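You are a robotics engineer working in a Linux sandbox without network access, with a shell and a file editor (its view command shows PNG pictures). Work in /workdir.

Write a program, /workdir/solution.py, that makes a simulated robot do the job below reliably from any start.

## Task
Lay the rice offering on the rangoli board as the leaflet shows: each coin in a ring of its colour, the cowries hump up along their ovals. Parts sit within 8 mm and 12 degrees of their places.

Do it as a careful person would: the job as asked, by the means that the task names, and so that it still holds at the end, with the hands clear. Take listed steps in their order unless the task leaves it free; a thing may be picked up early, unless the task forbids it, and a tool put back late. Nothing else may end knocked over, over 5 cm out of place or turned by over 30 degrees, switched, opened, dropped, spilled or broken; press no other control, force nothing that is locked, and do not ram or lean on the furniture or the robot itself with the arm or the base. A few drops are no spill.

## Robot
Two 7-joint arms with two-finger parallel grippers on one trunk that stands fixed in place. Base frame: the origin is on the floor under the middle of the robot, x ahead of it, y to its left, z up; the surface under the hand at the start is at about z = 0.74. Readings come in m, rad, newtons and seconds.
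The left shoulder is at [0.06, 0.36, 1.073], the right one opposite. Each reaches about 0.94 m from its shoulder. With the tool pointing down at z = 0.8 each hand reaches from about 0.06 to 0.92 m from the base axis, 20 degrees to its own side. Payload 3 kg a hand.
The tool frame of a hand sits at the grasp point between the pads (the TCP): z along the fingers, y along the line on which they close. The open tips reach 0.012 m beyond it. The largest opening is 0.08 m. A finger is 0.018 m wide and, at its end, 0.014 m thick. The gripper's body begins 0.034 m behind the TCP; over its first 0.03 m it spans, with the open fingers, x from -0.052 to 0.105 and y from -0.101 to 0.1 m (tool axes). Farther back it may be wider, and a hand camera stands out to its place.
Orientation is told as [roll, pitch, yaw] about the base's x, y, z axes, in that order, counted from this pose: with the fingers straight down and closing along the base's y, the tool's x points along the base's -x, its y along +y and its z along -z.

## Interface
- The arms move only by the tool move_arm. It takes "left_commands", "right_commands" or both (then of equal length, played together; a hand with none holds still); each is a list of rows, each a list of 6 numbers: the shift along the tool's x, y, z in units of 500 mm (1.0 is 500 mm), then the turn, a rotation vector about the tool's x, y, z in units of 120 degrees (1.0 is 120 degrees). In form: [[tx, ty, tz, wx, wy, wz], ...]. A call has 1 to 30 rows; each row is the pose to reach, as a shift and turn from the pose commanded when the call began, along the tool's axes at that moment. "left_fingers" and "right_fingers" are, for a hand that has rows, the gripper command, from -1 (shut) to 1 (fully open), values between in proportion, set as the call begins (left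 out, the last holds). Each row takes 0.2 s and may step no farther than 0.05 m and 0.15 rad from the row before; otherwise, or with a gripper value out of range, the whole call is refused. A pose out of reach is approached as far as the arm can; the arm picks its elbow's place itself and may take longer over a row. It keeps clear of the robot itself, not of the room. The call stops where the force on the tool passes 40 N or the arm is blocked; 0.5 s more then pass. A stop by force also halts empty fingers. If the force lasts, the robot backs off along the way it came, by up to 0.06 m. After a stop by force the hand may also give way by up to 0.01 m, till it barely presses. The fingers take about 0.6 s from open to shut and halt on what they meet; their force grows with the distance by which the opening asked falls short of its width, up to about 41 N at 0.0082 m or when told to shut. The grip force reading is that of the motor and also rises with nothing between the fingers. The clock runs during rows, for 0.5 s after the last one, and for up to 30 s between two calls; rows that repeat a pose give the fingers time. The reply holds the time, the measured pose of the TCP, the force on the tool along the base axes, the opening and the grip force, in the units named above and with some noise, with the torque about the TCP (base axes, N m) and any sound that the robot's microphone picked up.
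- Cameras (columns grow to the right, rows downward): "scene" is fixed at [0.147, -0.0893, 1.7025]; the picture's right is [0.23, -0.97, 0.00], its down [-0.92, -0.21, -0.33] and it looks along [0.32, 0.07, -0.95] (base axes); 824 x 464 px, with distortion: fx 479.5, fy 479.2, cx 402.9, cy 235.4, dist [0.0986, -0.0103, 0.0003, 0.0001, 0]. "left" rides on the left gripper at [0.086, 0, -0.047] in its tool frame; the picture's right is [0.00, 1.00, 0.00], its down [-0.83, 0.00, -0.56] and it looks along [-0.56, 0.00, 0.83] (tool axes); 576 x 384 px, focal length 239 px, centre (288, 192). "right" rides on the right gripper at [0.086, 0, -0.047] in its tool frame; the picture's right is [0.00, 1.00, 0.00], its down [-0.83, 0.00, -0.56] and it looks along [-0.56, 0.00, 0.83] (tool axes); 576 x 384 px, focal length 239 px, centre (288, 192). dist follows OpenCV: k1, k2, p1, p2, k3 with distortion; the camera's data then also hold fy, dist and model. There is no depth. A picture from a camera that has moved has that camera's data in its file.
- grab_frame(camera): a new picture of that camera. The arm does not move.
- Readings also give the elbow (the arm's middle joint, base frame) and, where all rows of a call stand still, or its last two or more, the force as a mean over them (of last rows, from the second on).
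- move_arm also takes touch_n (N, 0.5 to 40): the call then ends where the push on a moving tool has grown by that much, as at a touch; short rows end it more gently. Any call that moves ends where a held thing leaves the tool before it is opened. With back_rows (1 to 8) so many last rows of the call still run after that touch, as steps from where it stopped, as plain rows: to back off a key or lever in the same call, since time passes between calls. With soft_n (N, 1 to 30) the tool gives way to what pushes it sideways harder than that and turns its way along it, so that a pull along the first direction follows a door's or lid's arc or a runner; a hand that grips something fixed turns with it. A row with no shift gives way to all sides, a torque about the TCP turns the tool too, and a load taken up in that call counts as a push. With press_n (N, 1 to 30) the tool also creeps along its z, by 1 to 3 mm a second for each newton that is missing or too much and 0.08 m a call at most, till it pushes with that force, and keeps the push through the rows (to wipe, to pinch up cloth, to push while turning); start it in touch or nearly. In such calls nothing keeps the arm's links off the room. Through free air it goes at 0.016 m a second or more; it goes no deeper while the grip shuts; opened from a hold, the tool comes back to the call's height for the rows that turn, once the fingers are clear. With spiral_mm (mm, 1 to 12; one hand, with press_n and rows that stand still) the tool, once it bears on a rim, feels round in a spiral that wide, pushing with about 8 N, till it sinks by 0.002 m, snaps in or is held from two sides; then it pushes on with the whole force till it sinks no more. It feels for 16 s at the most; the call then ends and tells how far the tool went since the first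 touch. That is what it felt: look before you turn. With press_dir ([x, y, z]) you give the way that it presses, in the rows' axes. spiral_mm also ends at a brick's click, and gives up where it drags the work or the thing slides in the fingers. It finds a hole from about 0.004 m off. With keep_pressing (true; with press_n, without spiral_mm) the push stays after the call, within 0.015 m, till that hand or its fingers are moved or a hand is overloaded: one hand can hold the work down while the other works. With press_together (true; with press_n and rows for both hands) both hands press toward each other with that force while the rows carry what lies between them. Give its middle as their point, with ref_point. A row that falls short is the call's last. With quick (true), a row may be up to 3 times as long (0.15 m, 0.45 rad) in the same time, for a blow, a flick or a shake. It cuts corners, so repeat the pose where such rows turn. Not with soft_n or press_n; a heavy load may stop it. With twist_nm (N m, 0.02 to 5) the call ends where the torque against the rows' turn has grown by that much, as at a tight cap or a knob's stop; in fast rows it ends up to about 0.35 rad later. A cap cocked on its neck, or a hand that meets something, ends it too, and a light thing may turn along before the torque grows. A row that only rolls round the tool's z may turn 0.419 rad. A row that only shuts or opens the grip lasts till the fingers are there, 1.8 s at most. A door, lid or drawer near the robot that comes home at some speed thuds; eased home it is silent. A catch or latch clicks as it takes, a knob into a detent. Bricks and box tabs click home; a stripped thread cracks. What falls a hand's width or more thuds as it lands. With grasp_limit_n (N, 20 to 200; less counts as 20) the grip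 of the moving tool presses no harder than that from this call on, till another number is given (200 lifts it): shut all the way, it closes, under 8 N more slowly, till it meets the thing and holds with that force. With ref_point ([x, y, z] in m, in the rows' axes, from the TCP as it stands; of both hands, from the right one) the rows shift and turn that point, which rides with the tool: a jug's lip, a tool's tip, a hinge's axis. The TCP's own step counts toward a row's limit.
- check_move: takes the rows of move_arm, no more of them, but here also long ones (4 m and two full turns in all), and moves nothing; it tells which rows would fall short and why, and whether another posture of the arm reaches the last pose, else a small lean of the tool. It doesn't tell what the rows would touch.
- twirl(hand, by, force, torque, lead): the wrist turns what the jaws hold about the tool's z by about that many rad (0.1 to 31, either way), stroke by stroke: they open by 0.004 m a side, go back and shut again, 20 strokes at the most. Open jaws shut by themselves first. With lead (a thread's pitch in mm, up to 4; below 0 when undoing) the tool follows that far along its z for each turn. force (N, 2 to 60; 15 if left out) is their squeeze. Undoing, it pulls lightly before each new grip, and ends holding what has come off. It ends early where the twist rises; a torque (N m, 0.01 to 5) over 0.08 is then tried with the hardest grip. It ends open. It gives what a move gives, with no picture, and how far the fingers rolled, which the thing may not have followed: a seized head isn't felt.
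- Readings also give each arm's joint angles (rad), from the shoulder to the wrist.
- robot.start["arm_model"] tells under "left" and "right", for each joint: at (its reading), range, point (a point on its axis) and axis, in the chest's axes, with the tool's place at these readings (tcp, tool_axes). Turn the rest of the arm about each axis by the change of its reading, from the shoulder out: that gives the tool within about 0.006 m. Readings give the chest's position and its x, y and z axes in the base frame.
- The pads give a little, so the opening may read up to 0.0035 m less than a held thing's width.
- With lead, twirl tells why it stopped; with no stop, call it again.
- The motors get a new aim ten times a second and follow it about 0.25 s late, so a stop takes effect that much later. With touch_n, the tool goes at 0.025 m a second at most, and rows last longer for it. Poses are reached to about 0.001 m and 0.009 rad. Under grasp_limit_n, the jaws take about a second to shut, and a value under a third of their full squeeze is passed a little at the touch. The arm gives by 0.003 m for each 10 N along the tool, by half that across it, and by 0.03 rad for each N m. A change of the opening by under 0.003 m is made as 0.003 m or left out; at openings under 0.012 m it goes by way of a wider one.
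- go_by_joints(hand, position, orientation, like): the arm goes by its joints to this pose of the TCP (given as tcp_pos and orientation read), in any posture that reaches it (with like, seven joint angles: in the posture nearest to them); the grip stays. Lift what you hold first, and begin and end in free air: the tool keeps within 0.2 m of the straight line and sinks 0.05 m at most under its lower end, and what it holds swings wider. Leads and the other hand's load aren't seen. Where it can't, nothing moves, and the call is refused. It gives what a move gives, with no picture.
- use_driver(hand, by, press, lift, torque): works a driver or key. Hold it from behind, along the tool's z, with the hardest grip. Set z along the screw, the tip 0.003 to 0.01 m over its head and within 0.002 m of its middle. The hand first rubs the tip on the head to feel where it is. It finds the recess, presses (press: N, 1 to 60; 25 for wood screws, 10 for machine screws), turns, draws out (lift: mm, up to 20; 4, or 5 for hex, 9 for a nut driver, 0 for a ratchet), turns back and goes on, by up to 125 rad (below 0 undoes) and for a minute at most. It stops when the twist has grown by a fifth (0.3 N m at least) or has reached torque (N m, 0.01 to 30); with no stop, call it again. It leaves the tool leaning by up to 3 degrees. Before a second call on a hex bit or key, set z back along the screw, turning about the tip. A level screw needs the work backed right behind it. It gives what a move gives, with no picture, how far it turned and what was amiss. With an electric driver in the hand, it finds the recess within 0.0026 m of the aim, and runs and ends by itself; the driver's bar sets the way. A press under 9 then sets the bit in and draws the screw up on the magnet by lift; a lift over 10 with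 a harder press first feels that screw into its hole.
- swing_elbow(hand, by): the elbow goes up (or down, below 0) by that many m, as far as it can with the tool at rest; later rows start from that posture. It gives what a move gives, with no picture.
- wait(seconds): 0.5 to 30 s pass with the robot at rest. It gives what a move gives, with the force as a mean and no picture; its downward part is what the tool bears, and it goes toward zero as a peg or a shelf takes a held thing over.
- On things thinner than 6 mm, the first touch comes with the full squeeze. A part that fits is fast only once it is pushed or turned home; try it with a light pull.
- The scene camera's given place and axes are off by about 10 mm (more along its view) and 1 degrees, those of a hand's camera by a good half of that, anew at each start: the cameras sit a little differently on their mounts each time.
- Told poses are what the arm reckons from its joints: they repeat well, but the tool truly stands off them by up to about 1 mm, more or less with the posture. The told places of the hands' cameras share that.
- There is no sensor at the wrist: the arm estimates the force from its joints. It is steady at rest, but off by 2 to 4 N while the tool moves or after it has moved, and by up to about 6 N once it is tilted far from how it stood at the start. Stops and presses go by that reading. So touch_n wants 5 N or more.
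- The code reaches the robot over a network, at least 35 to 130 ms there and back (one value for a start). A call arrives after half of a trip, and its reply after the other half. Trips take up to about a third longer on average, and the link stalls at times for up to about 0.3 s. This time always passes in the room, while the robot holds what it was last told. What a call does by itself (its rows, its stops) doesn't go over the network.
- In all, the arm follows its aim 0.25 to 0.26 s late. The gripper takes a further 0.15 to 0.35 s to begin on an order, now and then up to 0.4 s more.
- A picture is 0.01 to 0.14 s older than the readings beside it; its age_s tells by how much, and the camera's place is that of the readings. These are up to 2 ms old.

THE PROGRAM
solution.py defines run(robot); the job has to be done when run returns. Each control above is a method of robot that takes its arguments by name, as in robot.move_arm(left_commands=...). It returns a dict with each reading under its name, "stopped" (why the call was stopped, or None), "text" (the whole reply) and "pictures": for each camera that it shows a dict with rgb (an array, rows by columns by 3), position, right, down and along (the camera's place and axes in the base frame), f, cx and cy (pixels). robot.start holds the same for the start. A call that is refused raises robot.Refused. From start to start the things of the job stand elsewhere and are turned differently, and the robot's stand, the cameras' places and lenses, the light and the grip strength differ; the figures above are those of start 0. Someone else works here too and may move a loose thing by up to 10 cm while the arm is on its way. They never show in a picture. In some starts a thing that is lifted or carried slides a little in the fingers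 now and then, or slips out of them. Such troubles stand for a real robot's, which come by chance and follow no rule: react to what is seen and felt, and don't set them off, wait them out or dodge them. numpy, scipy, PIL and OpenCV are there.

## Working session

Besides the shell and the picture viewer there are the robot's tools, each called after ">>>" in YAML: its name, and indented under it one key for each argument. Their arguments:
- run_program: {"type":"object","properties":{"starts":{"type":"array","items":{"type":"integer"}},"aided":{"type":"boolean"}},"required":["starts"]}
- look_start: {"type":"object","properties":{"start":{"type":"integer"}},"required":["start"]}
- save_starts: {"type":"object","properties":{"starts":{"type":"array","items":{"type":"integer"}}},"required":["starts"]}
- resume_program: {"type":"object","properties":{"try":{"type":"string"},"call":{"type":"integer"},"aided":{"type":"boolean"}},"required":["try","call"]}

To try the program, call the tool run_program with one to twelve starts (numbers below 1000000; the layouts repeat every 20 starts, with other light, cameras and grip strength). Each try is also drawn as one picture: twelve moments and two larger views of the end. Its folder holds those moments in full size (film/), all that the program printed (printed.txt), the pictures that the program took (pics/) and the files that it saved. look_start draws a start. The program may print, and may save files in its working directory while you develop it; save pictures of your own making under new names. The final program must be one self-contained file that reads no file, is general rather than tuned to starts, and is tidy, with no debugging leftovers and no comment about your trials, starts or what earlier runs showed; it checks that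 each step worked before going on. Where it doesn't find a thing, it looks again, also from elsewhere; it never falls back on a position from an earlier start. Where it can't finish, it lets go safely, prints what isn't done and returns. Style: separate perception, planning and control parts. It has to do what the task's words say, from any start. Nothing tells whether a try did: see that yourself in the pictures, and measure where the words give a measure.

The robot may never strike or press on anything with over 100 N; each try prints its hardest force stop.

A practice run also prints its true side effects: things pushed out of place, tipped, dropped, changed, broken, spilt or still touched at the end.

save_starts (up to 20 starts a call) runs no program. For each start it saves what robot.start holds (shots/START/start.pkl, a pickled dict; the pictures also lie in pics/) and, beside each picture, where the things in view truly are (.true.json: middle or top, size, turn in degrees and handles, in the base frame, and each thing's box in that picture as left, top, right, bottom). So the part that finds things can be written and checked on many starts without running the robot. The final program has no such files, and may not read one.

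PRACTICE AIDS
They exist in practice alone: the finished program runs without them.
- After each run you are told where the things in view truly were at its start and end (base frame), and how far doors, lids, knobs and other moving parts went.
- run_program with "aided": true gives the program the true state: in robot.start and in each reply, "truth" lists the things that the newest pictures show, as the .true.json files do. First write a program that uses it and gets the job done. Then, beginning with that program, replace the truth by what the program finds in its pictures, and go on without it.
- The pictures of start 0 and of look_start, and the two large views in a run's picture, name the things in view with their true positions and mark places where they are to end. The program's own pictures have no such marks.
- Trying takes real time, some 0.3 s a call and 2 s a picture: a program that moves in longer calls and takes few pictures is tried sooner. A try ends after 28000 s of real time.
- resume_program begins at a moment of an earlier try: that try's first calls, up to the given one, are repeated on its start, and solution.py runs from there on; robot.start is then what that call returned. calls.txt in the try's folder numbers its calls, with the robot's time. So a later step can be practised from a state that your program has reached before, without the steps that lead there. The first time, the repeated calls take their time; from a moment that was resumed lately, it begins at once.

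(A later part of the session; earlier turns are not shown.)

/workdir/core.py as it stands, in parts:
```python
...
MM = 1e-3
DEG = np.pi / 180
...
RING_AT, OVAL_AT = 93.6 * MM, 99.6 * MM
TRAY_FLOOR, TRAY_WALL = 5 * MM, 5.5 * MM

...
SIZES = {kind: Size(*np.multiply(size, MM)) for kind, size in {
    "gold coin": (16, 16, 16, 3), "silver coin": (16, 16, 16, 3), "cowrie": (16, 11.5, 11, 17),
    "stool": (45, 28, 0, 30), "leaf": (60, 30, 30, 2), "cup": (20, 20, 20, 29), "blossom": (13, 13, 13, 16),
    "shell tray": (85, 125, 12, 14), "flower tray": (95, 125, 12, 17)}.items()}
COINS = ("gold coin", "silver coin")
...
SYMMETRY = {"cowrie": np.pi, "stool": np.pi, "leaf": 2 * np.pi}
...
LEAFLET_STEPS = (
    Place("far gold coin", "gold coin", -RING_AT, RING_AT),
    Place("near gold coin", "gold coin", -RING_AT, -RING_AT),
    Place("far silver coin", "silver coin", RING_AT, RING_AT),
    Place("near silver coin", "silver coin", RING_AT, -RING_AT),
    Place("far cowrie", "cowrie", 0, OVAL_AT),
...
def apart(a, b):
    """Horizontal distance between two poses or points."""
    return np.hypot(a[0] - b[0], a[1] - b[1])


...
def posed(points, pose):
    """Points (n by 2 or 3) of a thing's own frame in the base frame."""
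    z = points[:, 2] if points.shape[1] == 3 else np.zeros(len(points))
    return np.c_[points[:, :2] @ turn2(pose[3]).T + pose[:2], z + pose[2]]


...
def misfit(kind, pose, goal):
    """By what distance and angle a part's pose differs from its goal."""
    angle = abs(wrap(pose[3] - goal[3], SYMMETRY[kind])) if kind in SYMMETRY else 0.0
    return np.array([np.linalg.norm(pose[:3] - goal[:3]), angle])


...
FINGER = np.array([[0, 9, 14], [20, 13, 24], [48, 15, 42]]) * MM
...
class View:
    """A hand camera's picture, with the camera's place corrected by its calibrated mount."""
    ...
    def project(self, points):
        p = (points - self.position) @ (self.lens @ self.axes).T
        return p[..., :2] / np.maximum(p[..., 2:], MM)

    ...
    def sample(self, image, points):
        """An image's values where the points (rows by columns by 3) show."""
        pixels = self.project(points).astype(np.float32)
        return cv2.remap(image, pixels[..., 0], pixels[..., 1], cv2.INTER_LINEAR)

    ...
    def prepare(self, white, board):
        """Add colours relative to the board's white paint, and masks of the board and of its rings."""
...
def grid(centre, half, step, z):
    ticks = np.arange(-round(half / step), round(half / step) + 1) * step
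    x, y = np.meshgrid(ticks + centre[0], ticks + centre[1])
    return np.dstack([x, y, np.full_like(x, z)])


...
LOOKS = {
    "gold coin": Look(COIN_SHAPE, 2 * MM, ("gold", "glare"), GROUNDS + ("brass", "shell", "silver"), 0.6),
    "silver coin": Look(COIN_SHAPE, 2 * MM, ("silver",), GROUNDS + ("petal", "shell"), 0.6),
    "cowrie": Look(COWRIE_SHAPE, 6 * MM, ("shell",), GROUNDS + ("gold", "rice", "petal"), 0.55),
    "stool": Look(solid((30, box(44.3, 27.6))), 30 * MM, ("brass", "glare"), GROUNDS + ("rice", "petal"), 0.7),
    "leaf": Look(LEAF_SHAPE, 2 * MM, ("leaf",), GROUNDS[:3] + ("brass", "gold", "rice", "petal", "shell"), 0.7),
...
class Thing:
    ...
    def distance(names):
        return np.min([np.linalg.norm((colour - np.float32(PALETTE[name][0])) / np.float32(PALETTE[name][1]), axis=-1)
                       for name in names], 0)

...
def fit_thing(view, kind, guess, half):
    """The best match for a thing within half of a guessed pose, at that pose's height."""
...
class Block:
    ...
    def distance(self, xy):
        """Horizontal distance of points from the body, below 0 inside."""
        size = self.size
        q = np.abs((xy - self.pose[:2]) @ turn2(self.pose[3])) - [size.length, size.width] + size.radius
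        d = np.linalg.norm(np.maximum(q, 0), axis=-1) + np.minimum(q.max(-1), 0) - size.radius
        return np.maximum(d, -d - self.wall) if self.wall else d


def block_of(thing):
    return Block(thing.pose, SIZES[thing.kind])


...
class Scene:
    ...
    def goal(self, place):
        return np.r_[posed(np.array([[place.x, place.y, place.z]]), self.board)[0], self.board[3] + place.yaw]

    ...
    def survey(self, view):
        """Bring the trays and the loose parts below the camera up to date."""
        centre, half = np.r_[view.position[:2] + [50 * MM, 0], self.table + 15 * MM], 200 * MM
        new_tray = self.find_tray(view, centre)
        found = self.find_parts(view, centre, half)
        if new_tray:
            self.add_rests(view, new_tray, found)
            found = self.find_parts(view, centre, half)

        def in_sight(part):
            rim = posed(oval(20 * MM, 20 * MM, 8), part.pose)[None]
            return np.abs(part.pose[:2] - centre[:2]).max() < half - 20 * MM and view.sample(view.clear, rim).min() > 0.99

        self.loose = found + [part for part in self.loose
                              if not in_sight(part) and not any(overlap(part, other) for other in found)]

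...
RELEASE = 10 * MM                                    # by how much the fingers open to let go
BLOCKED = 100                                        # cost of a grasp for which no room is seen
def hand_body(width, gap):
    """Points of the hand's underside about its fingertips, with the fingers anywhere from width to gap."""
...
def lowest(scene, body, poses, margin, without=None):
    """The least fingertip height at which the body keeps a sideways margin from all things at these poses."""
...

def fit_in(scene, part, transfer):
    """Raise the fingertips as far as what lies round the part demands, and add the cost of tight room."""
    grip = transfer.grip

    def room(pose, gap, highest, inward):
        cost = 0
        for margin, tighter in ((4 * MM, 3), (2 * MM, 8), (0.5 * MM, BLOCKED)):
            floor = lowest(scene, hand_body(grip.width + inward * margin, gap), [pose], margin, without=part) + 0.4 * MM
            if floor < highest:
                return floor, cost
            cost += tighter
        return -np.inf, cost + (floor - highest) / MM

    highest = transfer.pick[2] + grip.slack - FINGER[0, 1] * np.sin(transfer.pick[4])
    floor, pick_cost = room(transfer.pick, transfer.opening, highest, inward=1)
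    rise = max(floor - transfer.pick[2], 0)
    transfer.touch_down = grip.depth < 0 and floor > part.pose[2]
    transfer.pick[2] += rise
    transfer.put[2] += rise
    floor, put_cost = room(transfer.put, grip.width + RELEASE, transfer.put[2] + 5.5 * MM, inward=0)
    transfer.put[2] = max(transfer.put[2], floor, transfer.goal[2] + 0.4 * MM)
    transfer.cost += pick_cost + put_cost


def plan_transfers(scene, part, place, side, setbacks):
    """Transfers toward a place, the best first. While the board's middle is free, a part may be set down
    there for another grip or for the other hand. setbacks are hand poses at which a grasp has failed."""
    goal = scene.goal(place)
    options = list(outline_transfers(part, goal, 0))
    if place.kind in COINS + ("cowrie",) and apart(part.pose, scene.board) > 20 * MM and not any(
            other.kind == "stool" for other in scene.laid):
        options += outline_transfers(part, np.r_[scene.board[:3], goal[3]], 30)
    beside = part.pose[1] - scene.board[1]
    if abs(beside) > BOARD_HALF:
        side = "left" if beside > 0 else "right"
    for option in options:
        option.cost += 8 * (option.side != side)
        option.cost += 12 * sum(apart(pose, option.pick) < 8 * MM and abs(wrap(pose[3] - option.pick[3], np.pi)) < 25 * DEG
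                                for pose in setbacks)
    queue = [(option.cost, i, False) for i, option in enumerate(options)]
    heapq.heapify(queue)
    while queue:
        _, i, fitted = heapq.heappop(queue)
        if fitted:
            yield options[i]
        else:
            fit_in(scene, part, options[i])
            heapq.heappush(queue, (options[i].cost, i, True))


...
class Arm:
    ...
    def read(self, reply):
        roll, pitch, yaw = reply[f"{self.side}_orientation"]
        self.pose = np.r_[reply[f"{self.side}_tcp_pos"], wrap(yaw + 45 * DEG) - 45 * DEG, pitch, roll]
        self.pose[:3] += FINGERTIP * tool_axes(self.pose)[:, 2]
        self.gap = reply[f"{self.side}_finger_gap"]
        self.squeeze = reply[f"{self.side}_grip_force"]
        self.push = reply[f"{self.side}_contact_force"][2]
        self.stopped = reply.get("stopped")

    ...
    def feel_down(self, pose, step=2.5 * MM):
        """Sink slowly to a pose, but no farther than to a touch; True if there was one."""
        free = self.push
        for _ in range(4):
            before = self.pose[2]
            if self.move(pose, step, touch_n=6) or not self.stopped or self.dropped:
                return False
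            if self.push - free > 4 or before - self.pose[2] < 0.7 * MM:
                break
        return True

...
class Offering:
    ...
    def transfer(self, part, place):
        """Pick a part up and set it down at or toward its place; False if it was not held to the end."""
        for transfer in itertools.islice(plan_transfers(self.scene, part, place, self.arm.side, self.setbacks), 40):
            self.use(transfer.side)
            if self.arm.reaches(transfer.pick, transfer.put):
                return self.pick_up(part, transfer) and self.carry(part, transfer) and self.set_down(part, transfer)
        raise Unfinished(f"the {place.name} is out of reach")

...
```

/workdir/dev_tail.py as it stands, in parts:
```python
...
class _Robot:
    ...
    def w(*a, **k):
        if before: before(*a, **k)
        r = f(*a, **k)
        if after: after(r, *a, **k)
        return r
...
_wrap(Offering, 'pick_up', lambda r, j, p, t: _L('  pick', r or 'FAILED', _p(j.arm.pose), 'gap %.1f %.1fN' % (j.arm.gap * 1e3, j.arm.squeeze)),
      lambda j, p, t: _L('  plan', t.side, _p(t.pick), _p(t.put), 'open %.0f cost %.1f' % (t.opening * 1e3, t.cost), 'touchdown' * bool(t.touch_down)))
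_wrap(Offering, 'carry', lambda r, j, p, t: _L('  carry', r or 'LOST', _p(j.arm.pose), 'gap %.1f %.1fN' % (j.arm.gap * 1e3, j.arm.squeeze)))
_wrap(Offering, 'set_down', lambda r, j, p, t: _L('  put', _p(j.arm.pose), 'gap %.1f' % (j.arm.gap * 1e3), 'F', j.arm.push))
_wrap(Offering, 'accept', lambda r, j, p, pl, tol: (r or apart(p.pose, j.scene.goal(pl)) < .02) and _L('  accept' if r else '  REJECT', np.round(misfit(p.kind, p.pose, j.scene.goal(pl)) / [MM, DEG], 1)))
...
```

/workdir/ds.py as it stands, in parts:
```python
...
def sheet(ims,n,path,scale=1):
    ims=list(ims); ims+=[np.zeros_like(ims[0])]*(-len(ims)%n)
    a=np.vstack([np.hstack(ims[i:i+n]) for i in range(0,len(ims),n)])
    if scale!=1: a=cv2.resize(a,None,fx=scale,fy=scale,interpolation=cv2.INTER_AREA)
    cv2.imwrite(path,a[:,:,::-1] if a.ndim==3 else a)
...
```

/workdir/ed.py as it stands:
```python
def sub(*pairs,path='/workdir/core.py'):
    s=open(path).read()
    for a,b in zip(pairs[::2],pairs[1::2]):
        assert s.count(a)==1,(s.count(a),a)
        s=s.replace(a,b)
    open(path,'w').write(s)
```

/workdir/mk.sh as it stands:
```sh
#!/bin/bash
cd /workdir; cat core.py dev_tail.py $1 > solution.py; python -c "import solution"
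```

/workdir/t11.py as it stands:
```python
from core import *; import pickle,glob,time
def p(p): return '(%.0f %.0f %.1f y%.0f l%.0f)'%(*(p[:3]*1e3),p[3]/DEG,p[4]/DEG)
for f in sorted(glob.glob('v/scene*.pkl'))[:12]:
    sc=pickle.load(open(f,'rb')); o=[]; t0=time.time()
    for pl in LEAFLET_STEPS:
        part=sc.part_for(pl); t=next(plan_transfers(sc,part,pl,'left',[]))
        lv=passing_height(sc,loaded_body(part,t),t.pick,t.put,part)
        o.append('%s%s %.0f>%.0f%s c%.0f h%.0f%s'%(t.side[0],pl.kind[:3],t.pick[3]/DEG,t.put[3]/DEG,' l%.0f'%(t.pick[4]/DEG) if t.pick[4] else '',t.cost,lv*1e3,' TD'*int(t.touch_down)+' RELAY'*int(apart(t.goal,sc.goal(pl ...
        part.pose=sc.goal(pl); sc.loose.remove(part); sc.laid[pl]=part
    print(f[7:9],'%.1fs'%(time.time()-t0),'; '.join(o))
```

```bash
cd /workdir && cp core.py v/core_019.py; cut -c1-210 runs/019_start60/log.txt | sed -n '1,14p;36,46p;72,150p'
```

```text
  18      stop : the force on the tool changed by as much z760.4 F [0.2, -1.2, 0.0]
  19      stop : the force on the tool changed by as much z760.4 F [0.4, -1.3, -0.3]
  34  SURVEY #17 flower(504.8 -294.6 740.4 93)0.99| err -3.2 -2.6 z740 dyaw -0; cup(428.2 -248.9 745.4 0)1.36| err 1.2 -0.9 z745; leaf(503.8 -291.4 757.4 273)1.14| err 0.8 0.6 z750 dyaw -0; blosso(432.9 -351.1 
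  34 CAL right (559.2 -31.6 760.4 -90) | err 0.2 -0.6 z740 dyaw 0 [ 1.  3. -8.]
  56  SURVEY #26 shell (527.9 225.8 740.4 88)1.20| err -0.1 -0.2 z740 dyaw -1; flower(504.8 -294.6 740.4 93)0.99| err -3.2 -2.6 z740 dyaw -0; silver(607.9 259.5 754.4 0)1.41| err 0.9 -0.5 z754; silver(503.8 262
  56 CAL left (558.7 -30.4 760.4 -90) | err -0.3 0.6 z740 dyaw 0 [-5.  0. -8.]
  56 == far gold coin (651.7 63.8 760.4 -90)
  63    fit inspect #28 gold coin (556.2 261.3 754.4 0) 1.37 | err 1.2 0.3 z754
  64    fit inspect #30 gold coin (555.3 261.4 754.4 0) 1.36 | err 0.3 0.4 z754
  64    tri z 753.1 mismatch 0.1
  64   inspect True (555.7 261.4 754.4 0) | err 0.7 0.4 z754
  64   plan left (555.7 261.4 752.9 0) (651.7 63.8 760.8 0) open 46 cost 0.7 
  71   pick True (555.4 261.6 752.8 -0) gap 30.8 17.8N
  74    board share 0.84 shift 0.9
 105   plan left (607.6 260.3 752.9 0) (652.9 -123.4 760.8 0) open 46 cost 0.8 
 112   pick True (607.7 260.4 752.8 0) gap 30.8 17.6N
 117    board share 0.90 shift 0.8
 117   carry True (652.0 -123.1 781.2 0) gap 30.8 17.8N
 121   put (653.2 -123.7 760.7 0) gap 40.8 F -0.2
 124    fit check #74 silver coin (653.9 -123.3 760.4 0) 1.08 | err 0.9 0.7 z760
 124   accept [1. 0.]
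 124 == near silver coin (465.7 -124.6 760.4 -90)
 127    fit inspect #76 silver coin (503.8 262.7 754.4 0) 1.54 | err 0.8 0.7 z754
 129    fit inspect #78 silver coin (503.5 262.7 754.4 0) 1.42 | err 0.5 0.7 z754
 129    tri z 754.0 mismatch 0.0
 181    board share 0.78 shift 0.5
 181   carry True (658.4 -29.4 783.0 1) gap 30.4 18.0N
 186   put (659.0 -30.2 762.0 1) gap 40.5 F -1.3
 188    fit check #120 cowrie (658.3 -30.0 760.4 92) 1.13 | err -0.7 -0.0 z760 dyaw 2
 188   accept [0.3 1.6]
 188 == cowrie on the silver side (559.3 -130.0 760.4 0)
 192    fit inspect #122 cowrie (553.3 190.5 745.4 268) 1.05 | err -0.7 1.5 z745 dyaw -1
 193    fit inspect #124 cowrie (553.3 190.4 745.4 269) 0.95 | err -0.7 1.4 z745 dyaw -0
 193    tri z 745.3 mismatch 0.0
 193   inspect True (553.3 190.5 745.4 269) | err -0.7 1.5 z745 dyaw -0
 193   plan left (553.3 190.5 746.9 89) (559.3 -130.0 761.9 0) open 36 cost 5.2 
 201   pick True (553.6 190.2 747.2 88) gap 21.1 17.1N
 206    board share 0.75 shift 0.5
 206   carry True (559.5 -129.7 779.5 0) gap 21.1 17.5N
 210   put (559.3 -129.9 761.5 0) gap 31.1 F -0.4
 213    fit check #136 cowrie (558.2 -129.8 760.4 181) 1.10 | err -0.8 0.2 z760 dyaw 1
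 213   accept [1.1 0.2]
 213 == cowrie on the gold side (558.1 69.2 760.4 0)
 216    fit inspect #138 cowrie (501.6 190.8 745.4 89) 1.10 | err -0.4 0.8 z745 dyaw -0
 218    fit inspect #140 cowrie (501.6 191.2 745.4 89) 0.99 | err -0.4 1.2 z745 dyaw -0
 218    tri z 746.1 mismatch 0.0
 218   inspect True (501.6 191.0 745.4 89) | err -0.4 1.0 z745 dyaw -0
 218   plan left (501.6 191.0 746.9 89) (558.1 69.2 761.9 0) open 36 cost 5.1 
 225   pick True (501.9 191.0 747.4 89) gap 21.1 17.4N
 230    board share 0.80 shift 0.8
 230   carry True (558.7 69.3 778.8 1) gap 21.1 17.6N
 233      stop : the force on the tool changed by as much z762.3 F [-1.3, 1.2, -1.0]
 235   put (558.2 69.3 762.4 0) gap 30.9 F -0.9
 237    fit check #153 cowrie (557.0 69.2 760.4 1) 1.17 | err 0.0 0.2 z760 dyaw -0
 237   accept [1.1 0.5]
 237 == near cowrie (459.1 -31.0 760.4 -90)
 241    fit inspect #155 cowrie (449.8 191.8 745.4 268) 1.14 | err -0.2 -0.2 z745 dyaw -1
 243    fit inspect #157 cowrie (449.3 191.4 745.4 268) 1.01 | err -0.7 -0.6 z745 dyaw -1
 243    tri z 746.0 mismatch 0.5
 243   inspect True (449.5 191.6 745.4 268) | err -0.5 -0.4 z745 dyaw -1
 243   plan left (449.5 191.6 746.9 -92) (459.1 -31.0 761.9 -90) open 36 cost 1.4 
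 250   pick True (449.5 191.8 746.5 -92) gap 21.1 17.3N
 254    board share 0.81 shift 0.9
 254   carry True (458.6 -30.9 782.3 -90) gap 21.1 17.6N
 258   put (460.1 -31.1 761.7 -90) gap 31.1 F -0.1
 261    fit check #169 cowrie (459.8 -31.0 760.4 271) 1.10 | err -0.2 -0.0 z760 dyaw 1
 261   accept [0.7 0.7]
 261 == stool (558.7 -30.4 760.4 -90)
 269    fit inspect #172 stool (576.0 -289.4 745.4 93) 1.17 | err 1.0 -0.4 z745 dyaw -0
 270    fit inspect #174 stool (576.0 -289.4 745.4 93) 1.01 | err 1.0 -0.4 z745 dyaw -0
 270    tri z 745.4 mismatch 0.0
 270   inspect True (576.0 -289.4 745.4 93) | err 1.0 -0.4 z745 dyaw -0
 270   plan right (576.0 -289.4 762.4 -87) (558.7 -30.4 777.4 -90) open 70 cost 1.4 
 277   pick True (576.1 -289.3 762.5 -87) gap 55.8 17.7N
 281    board share 0.57 shift 1.9
 281   carry True (559.9 -30.1 811.9 -90) gap 55.8 17.4N
 287   put (558.9 -30.3 777.6 -90) gap 65.8 F 0.6
 289    fit check #186 stool (559.3 -30.8 760.4 90) 1.12 | err 0.3 -0.8 z760 dyaw 0
 289   accept [0.6 0. ]
 289 == leaf (558.8 -35.4 790.4 -90)
 297    fit inspect #189 leaf (504.1 -293.6 757.4 273) 1.37 | err 1.1 -1.6 z750 dyaw -0
 298    fit inspect #191 leaf (504.1 -293.3 757.4 273) 1.33 | err 1.1 -1.3 z750 dyaw -0
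 298    tri z 758.8 mismatch 0.0
 298   inspect True (504.1 -293.5 757.4 273) | err 1.1 -1.5 z750 dyaw -0
 298   plan right (503.1 -273.5 754.8 93) (558.6 -15.4 790.8 90) open 73 cost 0.7 
 306   pick True (503.4 -273.1 754.9 93) gap 58.1 17.3N
 311    board share 0.45 shift 0.8
 311    fit carry #199 leaf (558.0 -35.2 811.7 270) 1.00 | err -0.0 -1.2 z804 dyaw -0
 312   carry True (559.4 -16.1 808.8 91) gap 58.1 17.7N
 316   put (559.9 -15.8 791.0 91) gap 68.2 F 0.8
 318    fit check #205 leaf (560.3 -35.3 790.4 270) 1.37 | err 0.3 -0.3 z783 dyaw 0
 318   accept [1.6 0. ]
 318 == cup (558.7 -30.4 792.4 -90)
 322    fit inspect #207 cup (428.4 -248.9 745.4 0) 1.47 | err 1.4 -0.9 z745
 323    fit inspect #209 cup (428.1 -248.8 745.4 0) 1.42 | err 1.1 -0.8 z745
 323    tri z 744.8 mismatch 0.0
 323   inspect True (428.2 -248.9 745.4 0) | err 1.2 -0.9 z745
 323   plan right (428.2 -248.9 761.8 0) (558.7 -30.4 808.8 0) open 54 cost 0.6 
 330   pick True (428.1 -249.2 761.2 0) gap 39.9 17.4N
 334    board share 0.65 shift 1.2
 334   carry True (559.3 -30.4 827.1 0) gap 39.9 18.0N
 339   put (558.8 -30.2 809.6 1) gap 49.0 F 0.7
 341    fit check #221 cup (557.7 -30.4 792.4 0) 1.27 | err -0.3 -0.4 z792
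 341   accept [1. 0.]
```

View /workdir/runs/019_start60/film.png

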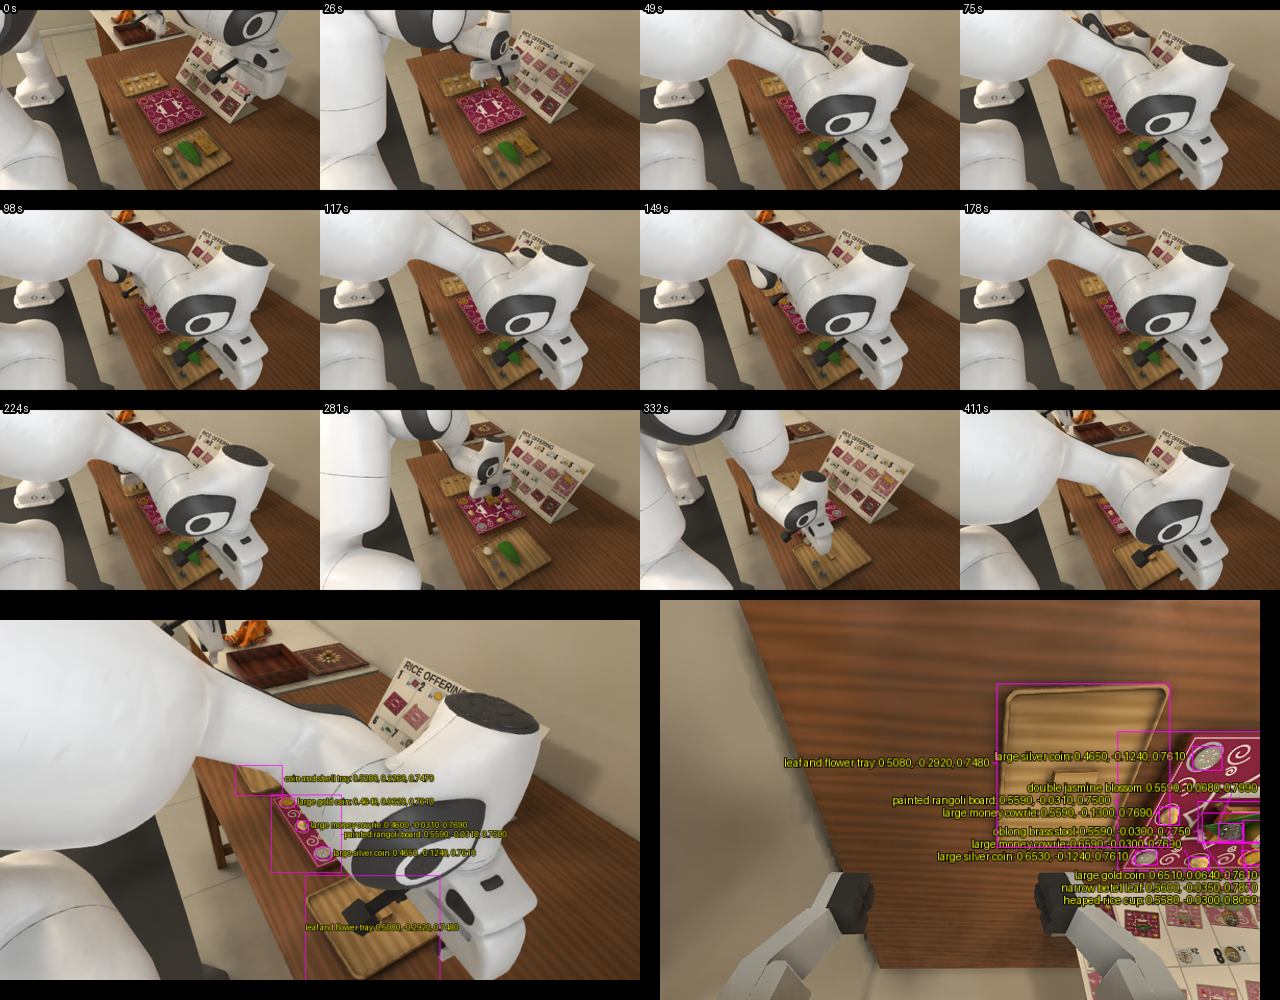

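```bash
cd /workdir && cat > dv.py <<'E'
"""dev helpers for runs made with dev_tail.py"""
from core import *; import pickle,glob,json,ds
def load(d):
    m=pickle.load(open(d+'/meta.pkl','rb'))
    fs=sorted((f[:-4] for f in glob.glob(d+'/pics/*.png') if '/000_' not in f),key=lambda f:int(f.split('/')[-1].split('_')[0]))
    for x,f in zip(m,fs): x['file']=f
    return m
def view(x,m=None):
    if x['white'] is None or x['tag']=='calibrate_camera': y=[y for y in m if y['hand']==x['hand'] and y['white'] is not None][0]; x={**x,'white':y['white'],'mount':y['mount'],'board':y['board']}
    return View(ds.pic(x['file']),x['gap'],x['mount']).prepare(x['white'],x['board'])
def at(m,call): return [x for x in m if x['call']==call][0]
def show(v,things=(),scale=2,colour=(255,0,0)):
    im=cv2.resize(np.clip(v.rgb,0,255).astype(np.uint8),None,fx=scale,fy=scale,interpolation=cv2.INTER_CUBIC)
    for kind,pose in things:
        h=cv2.convexHull(np.float32((v.project(posed(LOOKS[kind].shape,pose))+.5)*scale-.5)); cv2.polylines(im,[np.round(h*16).astype(np.int32)],True,colour,1,cv2.LINE_AA,4)
    return im
def crop(v,p,size=.05,n=200,z=None):
    g=grid(p,size,2*size/n,p[2] if z is None else z); return np.clip(v.sample(v.rgb,g),0,255).astype(np.uint8)[:n,:n]
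E
cat > t.py <<'E'
from dv import *
sc=pickle.load(open('v/scene41.pkl','rb'))
for p in sc.loose[:4]: print(p.kind,p.pose.round(4))
for r in sc.rests: print(r.pose.round(4),r.top)
m=load('runs/019_start60'); x=at(m,17); v=view(x,m); t=[t for t in x['truth'] if t['kind']=='flower tray'][0]
p=np.r_[t['centre'][:2],.74,t['yaw']*DEG]; f=fit_thing(v,'flower tray',p,.006); print(p,f)
im=show(v,[('flower tray',p)],3); im2=show(v,[('flower tray',f.pose)],3)
px=v.project(p[:3])*3; c=lambda a:a[max(0,int(px[1])-380):int(px[1])+380,max(0,int(px[0])-380):int(px[0])+380]
ds.sheet([c(im),c(im2)],2,'v/a.png')
E
python t.py
```

```text
silver coin [0.5039 0.2698 0.754  0.    ]
gold coin [0.556  0.2704 0.754  0.    ]
gold coin [0.452  0.2697 0.754  0.    ]
silver coin [0.608  0.2705 0.754  0.    ]
[ 0.4916 -0.2927  0.745   4.7112] 0.757
[0.5559 0.2702 0.745  0.    ] 0.754
[0.504 0.27  0.745 0.   ] 0.754
[0.4519 0.2695 0.745  0.    ] 0.754
[0.6081 0.2708 0.745  0.    ] 0.754
[ 0.508      -0.292       0.74       -1.51843645] Thing(kind='flower tray', pose=array([ 0.504841  , -0.2930501 ,  0.74      , -1.52814824]), score=np.float32(1.0042273))
```

View /workdir/v/a.png

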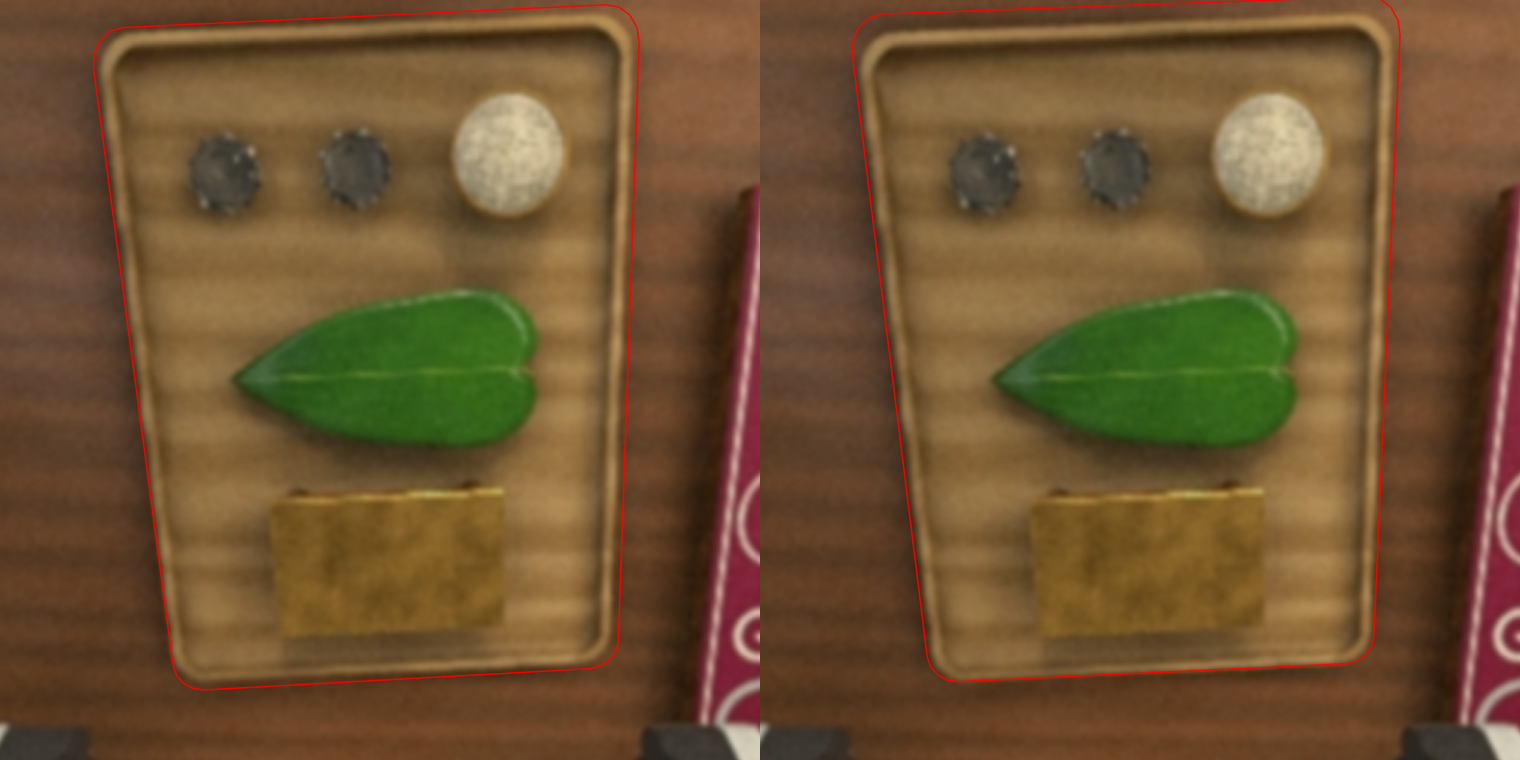

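```bash
cd /workdir && cat > t.py <<'E'
from dv import *
import core
V=[]
for d in ['runs/019_start60','runs/019_start66']:
    m=load(d); C=[x for x in m if x['tag']=='calibrate_camera']
    V+=[(C[3],view(C[3],m),'flower tray'),(C[7],view(C[7],m),'shell tray')]
ims=[]
for x,v,k in V:
    t=[t for t in x['truth'] if t['kind']==k][0]; p=np.r_[t['centre'][:2],.74,t['yaw']*DEG]; S=SIZES[k]
    for ax,half in ((0,S.length),(1,S.width)):
      for sg in (-1,1):
        o=np.arange(-14,5.1,1)*MM; pts=np.zeros((len(o),30,3)); pts[...,ax]=sg*(half+o)[:,None]; pts[...,1-ax]=np.linspace(-.05,.05,30); pts[...,2]=S.height
        g=v.sample(v.colour,posed(pts.reshape(-1,3),p).reshape(len(o),30,3)).mean(1)
        print(k[:3],ax,sg,' '.join('%3d'%(-a*100) for a in g[:,2]))
print(np.arange(-14,6))
E
python t.py
```

```text
flo 0 -1  72  75  79  85  92  97  92  78  62  54  60  77  97 107 107 105 104 103 102 101
flo 0 1  75  76  79  82  86  91  96  99  92  80  71  72  84 105 124 130 128 125 122 119
flo 1 -1  82  86  97 111 127 143 151 134 100  71  59  66  90 111 113 109 107 105 104 103
flo 1 1  93  91  91  93  96  96  89  78  71  73  87 107 125 135 135 132 129 125 122 119
she 0 -1  48  51  54  57  63  73  82  86  76  56  41  40  54  77  92  93  90  88  86  84
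she 0 1  51  52  53  55  60  66  74  81  85  75  58  47  47  62  92 113 116 113 110 108
she 1 -1  52  59  71  88 107 122 132 130 100  60  39  35  51  78  86  83  82  81  80  78
she 1 1  47  45  44  45  49  55  63  68  66  59  51  51  63  85 105 113 113 112 111 112
flo 0 -1  64  66  68  71  76  81  84  76  60  48  48  61  88 110 118 116 113 111 110 109
flo 0 1  55  56  59  63  68  73  78  76  66  55  50  56  74 101 120 124 121 118 116 114
flo 1 -1  68  69  71  74  83  97 113 127 128 101  67  47  44  60  87  99  97  94  91  89
flo 1 1  85  87  90  93  89  80  68  63  69  86 109 124 128 125 122 119 117 114 112 110
she 0 -1  52  56  59  62  65  68  73  79  80  70  53  42  43  56  79  93  95  93  91  89
she 0 1  54  56  59  64  71  77  81  80  69  54  46  47  63  91 111 114 111 107 105 102
she 1 -1  57  65  76  92 107 120 129 122  92  61  44  42  59  82  88  85  83  81  79  77
she 1 1  45  43  43  46  52  59  66  68  64  56  51  55  69  90 106 112 111 108 106 104
[-14 -13 -12 -11 -10  -9  -8  -7  -6  -5  -4  -3  -2  -1   0   1   2   3
   4   5]
```

```bash
cd /workdir && cat > t.py <<'E'
from ed import sub
sub('TRAY_FLOOR, TRAY_WALL = 5 * MM, 5.5 * MM','TRAY_FLOOR, TRAY_WALL = 5 * MM, 6 * MM',
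'''"shell tray": (85, 125, 12, 14), "flower tray": (95, 125, 12, 17)}''','''"shell tray": (84, 124, 11, 14), "flower tray": (93.3, 123.3, 11, 17)}''',
'''        free = self.push
''','',
'''            if self.push - free > 4 or before - self.pose[2] < 0.7 * MM:''','''            if before - self.pose[2] < 0.7 * MM:''',
'''        self.push = reply[f"{self.side}_contact_force"][2]
''','',
'''        """Sink slowly to a pose, but no farther than to a touch; True if there was one."""''',
'''        """Sink slowly to a pose, but no farther than to a touch; True if there was one.
        The force reading is rough, so a touch counts only when it comes again at the same height."""''')
s=open('core.py').read()
a=s.index('def fit_in('); b=s.index('def plan_transfers(')
s=s[:a]+'''def fit_in(scene, part, transfer):
    """Raise the fingertips as far as what lies round the part and its goal demands, and add the cost of that."""
    grip, pick, put = transfer.grip, transfer.pick, transfer.put

    def room(pose, body, slack):
        choices = []
        for margin, cost in ((4 * MM, 0), (2 * MM, 3), (0.5 * MM, 11)):
            rise = max(lowest(scene, body, [pose], margin, without=part) + 0.4 * MM - pose[2], 0)
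            choices.append((cost + 6 * rise / slack, rise) if rise < slack else (BLOCKED + rise / MM, 0))
        return min(choices)

    corner = -FINGER[0, 1] * np.sin(pick[4])   # by so much a leaning finger's corner lies under its tip
    pick_cost, rise = room(pick, hand_body(grip.width + 6 * MM, transfer.opening), grip.slack + corner)
    pick[2] += rise
    put[2] = max(put[2] + rise, transfer.goal[2] + 0.4 * MM + corner)
    put_cost, rise = room(put, hand_body(grip.width, grip.width + RELEASE), 3 * MM)
    put[2] += rise
    transfer.touch_down = grip.depth < 0 and pick[2] > part.pose[2]
    transfer.cost += pick_cost + put_cost


'''+s[b:]
open('core.py','w').write(s)
sub('''        self.loose = found + [part''','''        for part, tray in itertools.product(found, self.trays):
            if part.kind not in SYMMETRY and block_of(tray).distance(part.pose[:2]) < 0:
                part.pose[3] = tray.pose[3]   # a round part is taken to lie square with its tray
        self.loose = found + [part''')
sub(", 'F', j.arm.push))","))",path='dev_tail.py')
E
python t.py; python t10.py | grep -o '^..\|flo:[^ ]*\|she:[^ ]*\|n=.*\|[a-z]*:[0-9.]*(![0-9]*' | tr '\n' ' '; echo; python t11.py | cut -c1-330 | sed -n '3p;5p;6p;7p;12p'; ./mk.sh
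```

```text
22    she:1.24 flo:1.28 n=13 t6    she:1.28 flo:1.22 n=13 40    she:1.30 flo:1.16 n=13 41    she:1.27 flo:0.96 n=13 43    she:1.27 flo:1.21 n=13 44    she:1.23 flo:1.24 n=13 48    she:1.20 flo:1.08 n=13 49    she:1.22 flo:1.17 n=13 52    she:1.34 flo:1.19 n=13 53    she:1.33 flo:1.12 n=13 55    she:1.25 flo:1.26 n=13 59    she:1.27 flo:1.23 n=13 
41 6.2s lgol -45>-9 c1 h780; lgol 30>21 c1 h780; lsil 45>36 c1 h781; lsil 30>21 c1 h781; lcow -1>-9 c8 h782; lcow -88>-9 c5 h781; lcow -90>-9 c2 h780; lcow 92>81 c1 h782; rsto 90>81 c1 h812; rlea 91>81 c5 h808; rcup 30>20 c3 h822; rblo 45>80 c3 h841; rblo 90>80 c7 h841
44 4.7s lgol 45>4 c1 h780; lgol -45>-41 c1 h780; lsil 0>4 c1 h781; lsil -30>-26 c1 h781; lcow -1>4 c8 h782; lcow 91>4 c5 h780; lcow 92>4 c5 h780; lcow -89>-86 c1 h782; rsto -86>-86 c1 h812; rlea 95>94 c5 h808; rcup -30>-31 c3 h822; rblo 45>89 c1 h840; rblo 90>89 c5 h841
48 6.2s lgol -45>-2 c1 h780; lgol -30>-32 c1 h780; lsil -45>-2 l-6 c4 h782; lsil -30>-32 c1 h781; lcow 2>4 l-6 c10 h782; lcow -85>4 c5 h780; lcow -85>4 c5 h780; lcow -82>-86 c1 h782; rsto -79>-86 c2 h812; rlea 101>94 c5 h808; rcup -30>-37 c4 h822; rblo -30>98 c3 h840; rblo 90>83 c7 h841
49 5.7s lgol 15>2 c1 h780; lgol -30>2 c1 h780; lsil -30>2 c1 h780; lsil 15>2 c1 h780; lcow 14>2 c8 h782; lcow -75>2 c5 h781; lcow -76>2 c2 h780; lcow 13>2 c11 h796; rsto -90>-88 c1 h812; rlea 90>92 c5 h808; rcup -30>-28 c3 h822; rblo 45>92 c3 h841; rblo 90>92 c5 h841
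6. 4.4s lgol -30>5 c1 h780; lgol 45>35 c1 h780; lsil -30>5 l-12 c6 h782; lsil 45>35 c1 h781; lcow 8>-0 c8 h782; lcow -80>-0 c5 h780; lcow -81>-0 c2 h780; lcow 100>90 c2 h782; rsto 96>90 c2 h812; rlea 97>90 c5 h808; rcup -30>-36 c4 h822; rblo 45>84 c1 h840; rblo 90>84 c6 h841
```

```bash
cd /workdir && cat > t.py <<'E'
from ed import sub
sub('''(BLOCKED + rise / MM, 0))
''','''(BLOCKED + rise / MM, 0))
            if rise < 0.01 * MM:
                break
''')
E
python t.py; ./mk.sh; cat > ev.py <<'E'
"""summary of dev runs: last true pose of each part against its place, and unusual events"""
import sys,glob,pickle,re,numpy as np
from core import *
for d in sorted(sum([glob.glob('/workdir/runs/%s_*'%a) for a in sys.argv[1:]],[])):
    L=open(d+'/log.txt').read().split('\n'); o=''
    try:
        m=pickle.load(open(d+'/meta.pkl','rb')); T=m[-1]['truth']
        if T:
            B=[t for t in T if t['kind']=='board'][0]; sc=Scene(np.r_[B['centre'][:2],.76,B['yaw']*DEG]); worst=[]
            for pl in LEAFLET_STEPS:
                g=sc.goal(pl); X=[t for t in T if t['kind']==pl.kind]
                if not X: worst.append((99,0,0,pl.name)); continue
                t=min(X,key=lambda t:apart(t['centre'],g)); e=misfit(pl.kind,np.r_[t['centre'][:2],g[2],t['yaw']*DEG],g)/[MM,DEG]; worst.append((*e,t['tilt'],pl.name))
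            o='max %.1fmm (%s) %.1fdeg tilt %.0f'%(max(worst)[0],max(worst)[3],max(w[1] for w in worst),max(w[2] for w in worst))
    except Exception as e: o='no meta '+repr(e)
    ev=[l.split()[0]+':'+k for l in L for k in('FAILED','LOST','UNSEEN','REJECT','inspect False','TILT','unreach','short','Traceback','passed its limit','touchdown') if k in l and not(k=='TILT' and 'SURVEY' in l)]
    print(d.split('/')[-1],o,'|',L[-2][:90] if len(L)>1 else '','|',' '.join(ev[:24]))
E
```

```text
(no output)
```

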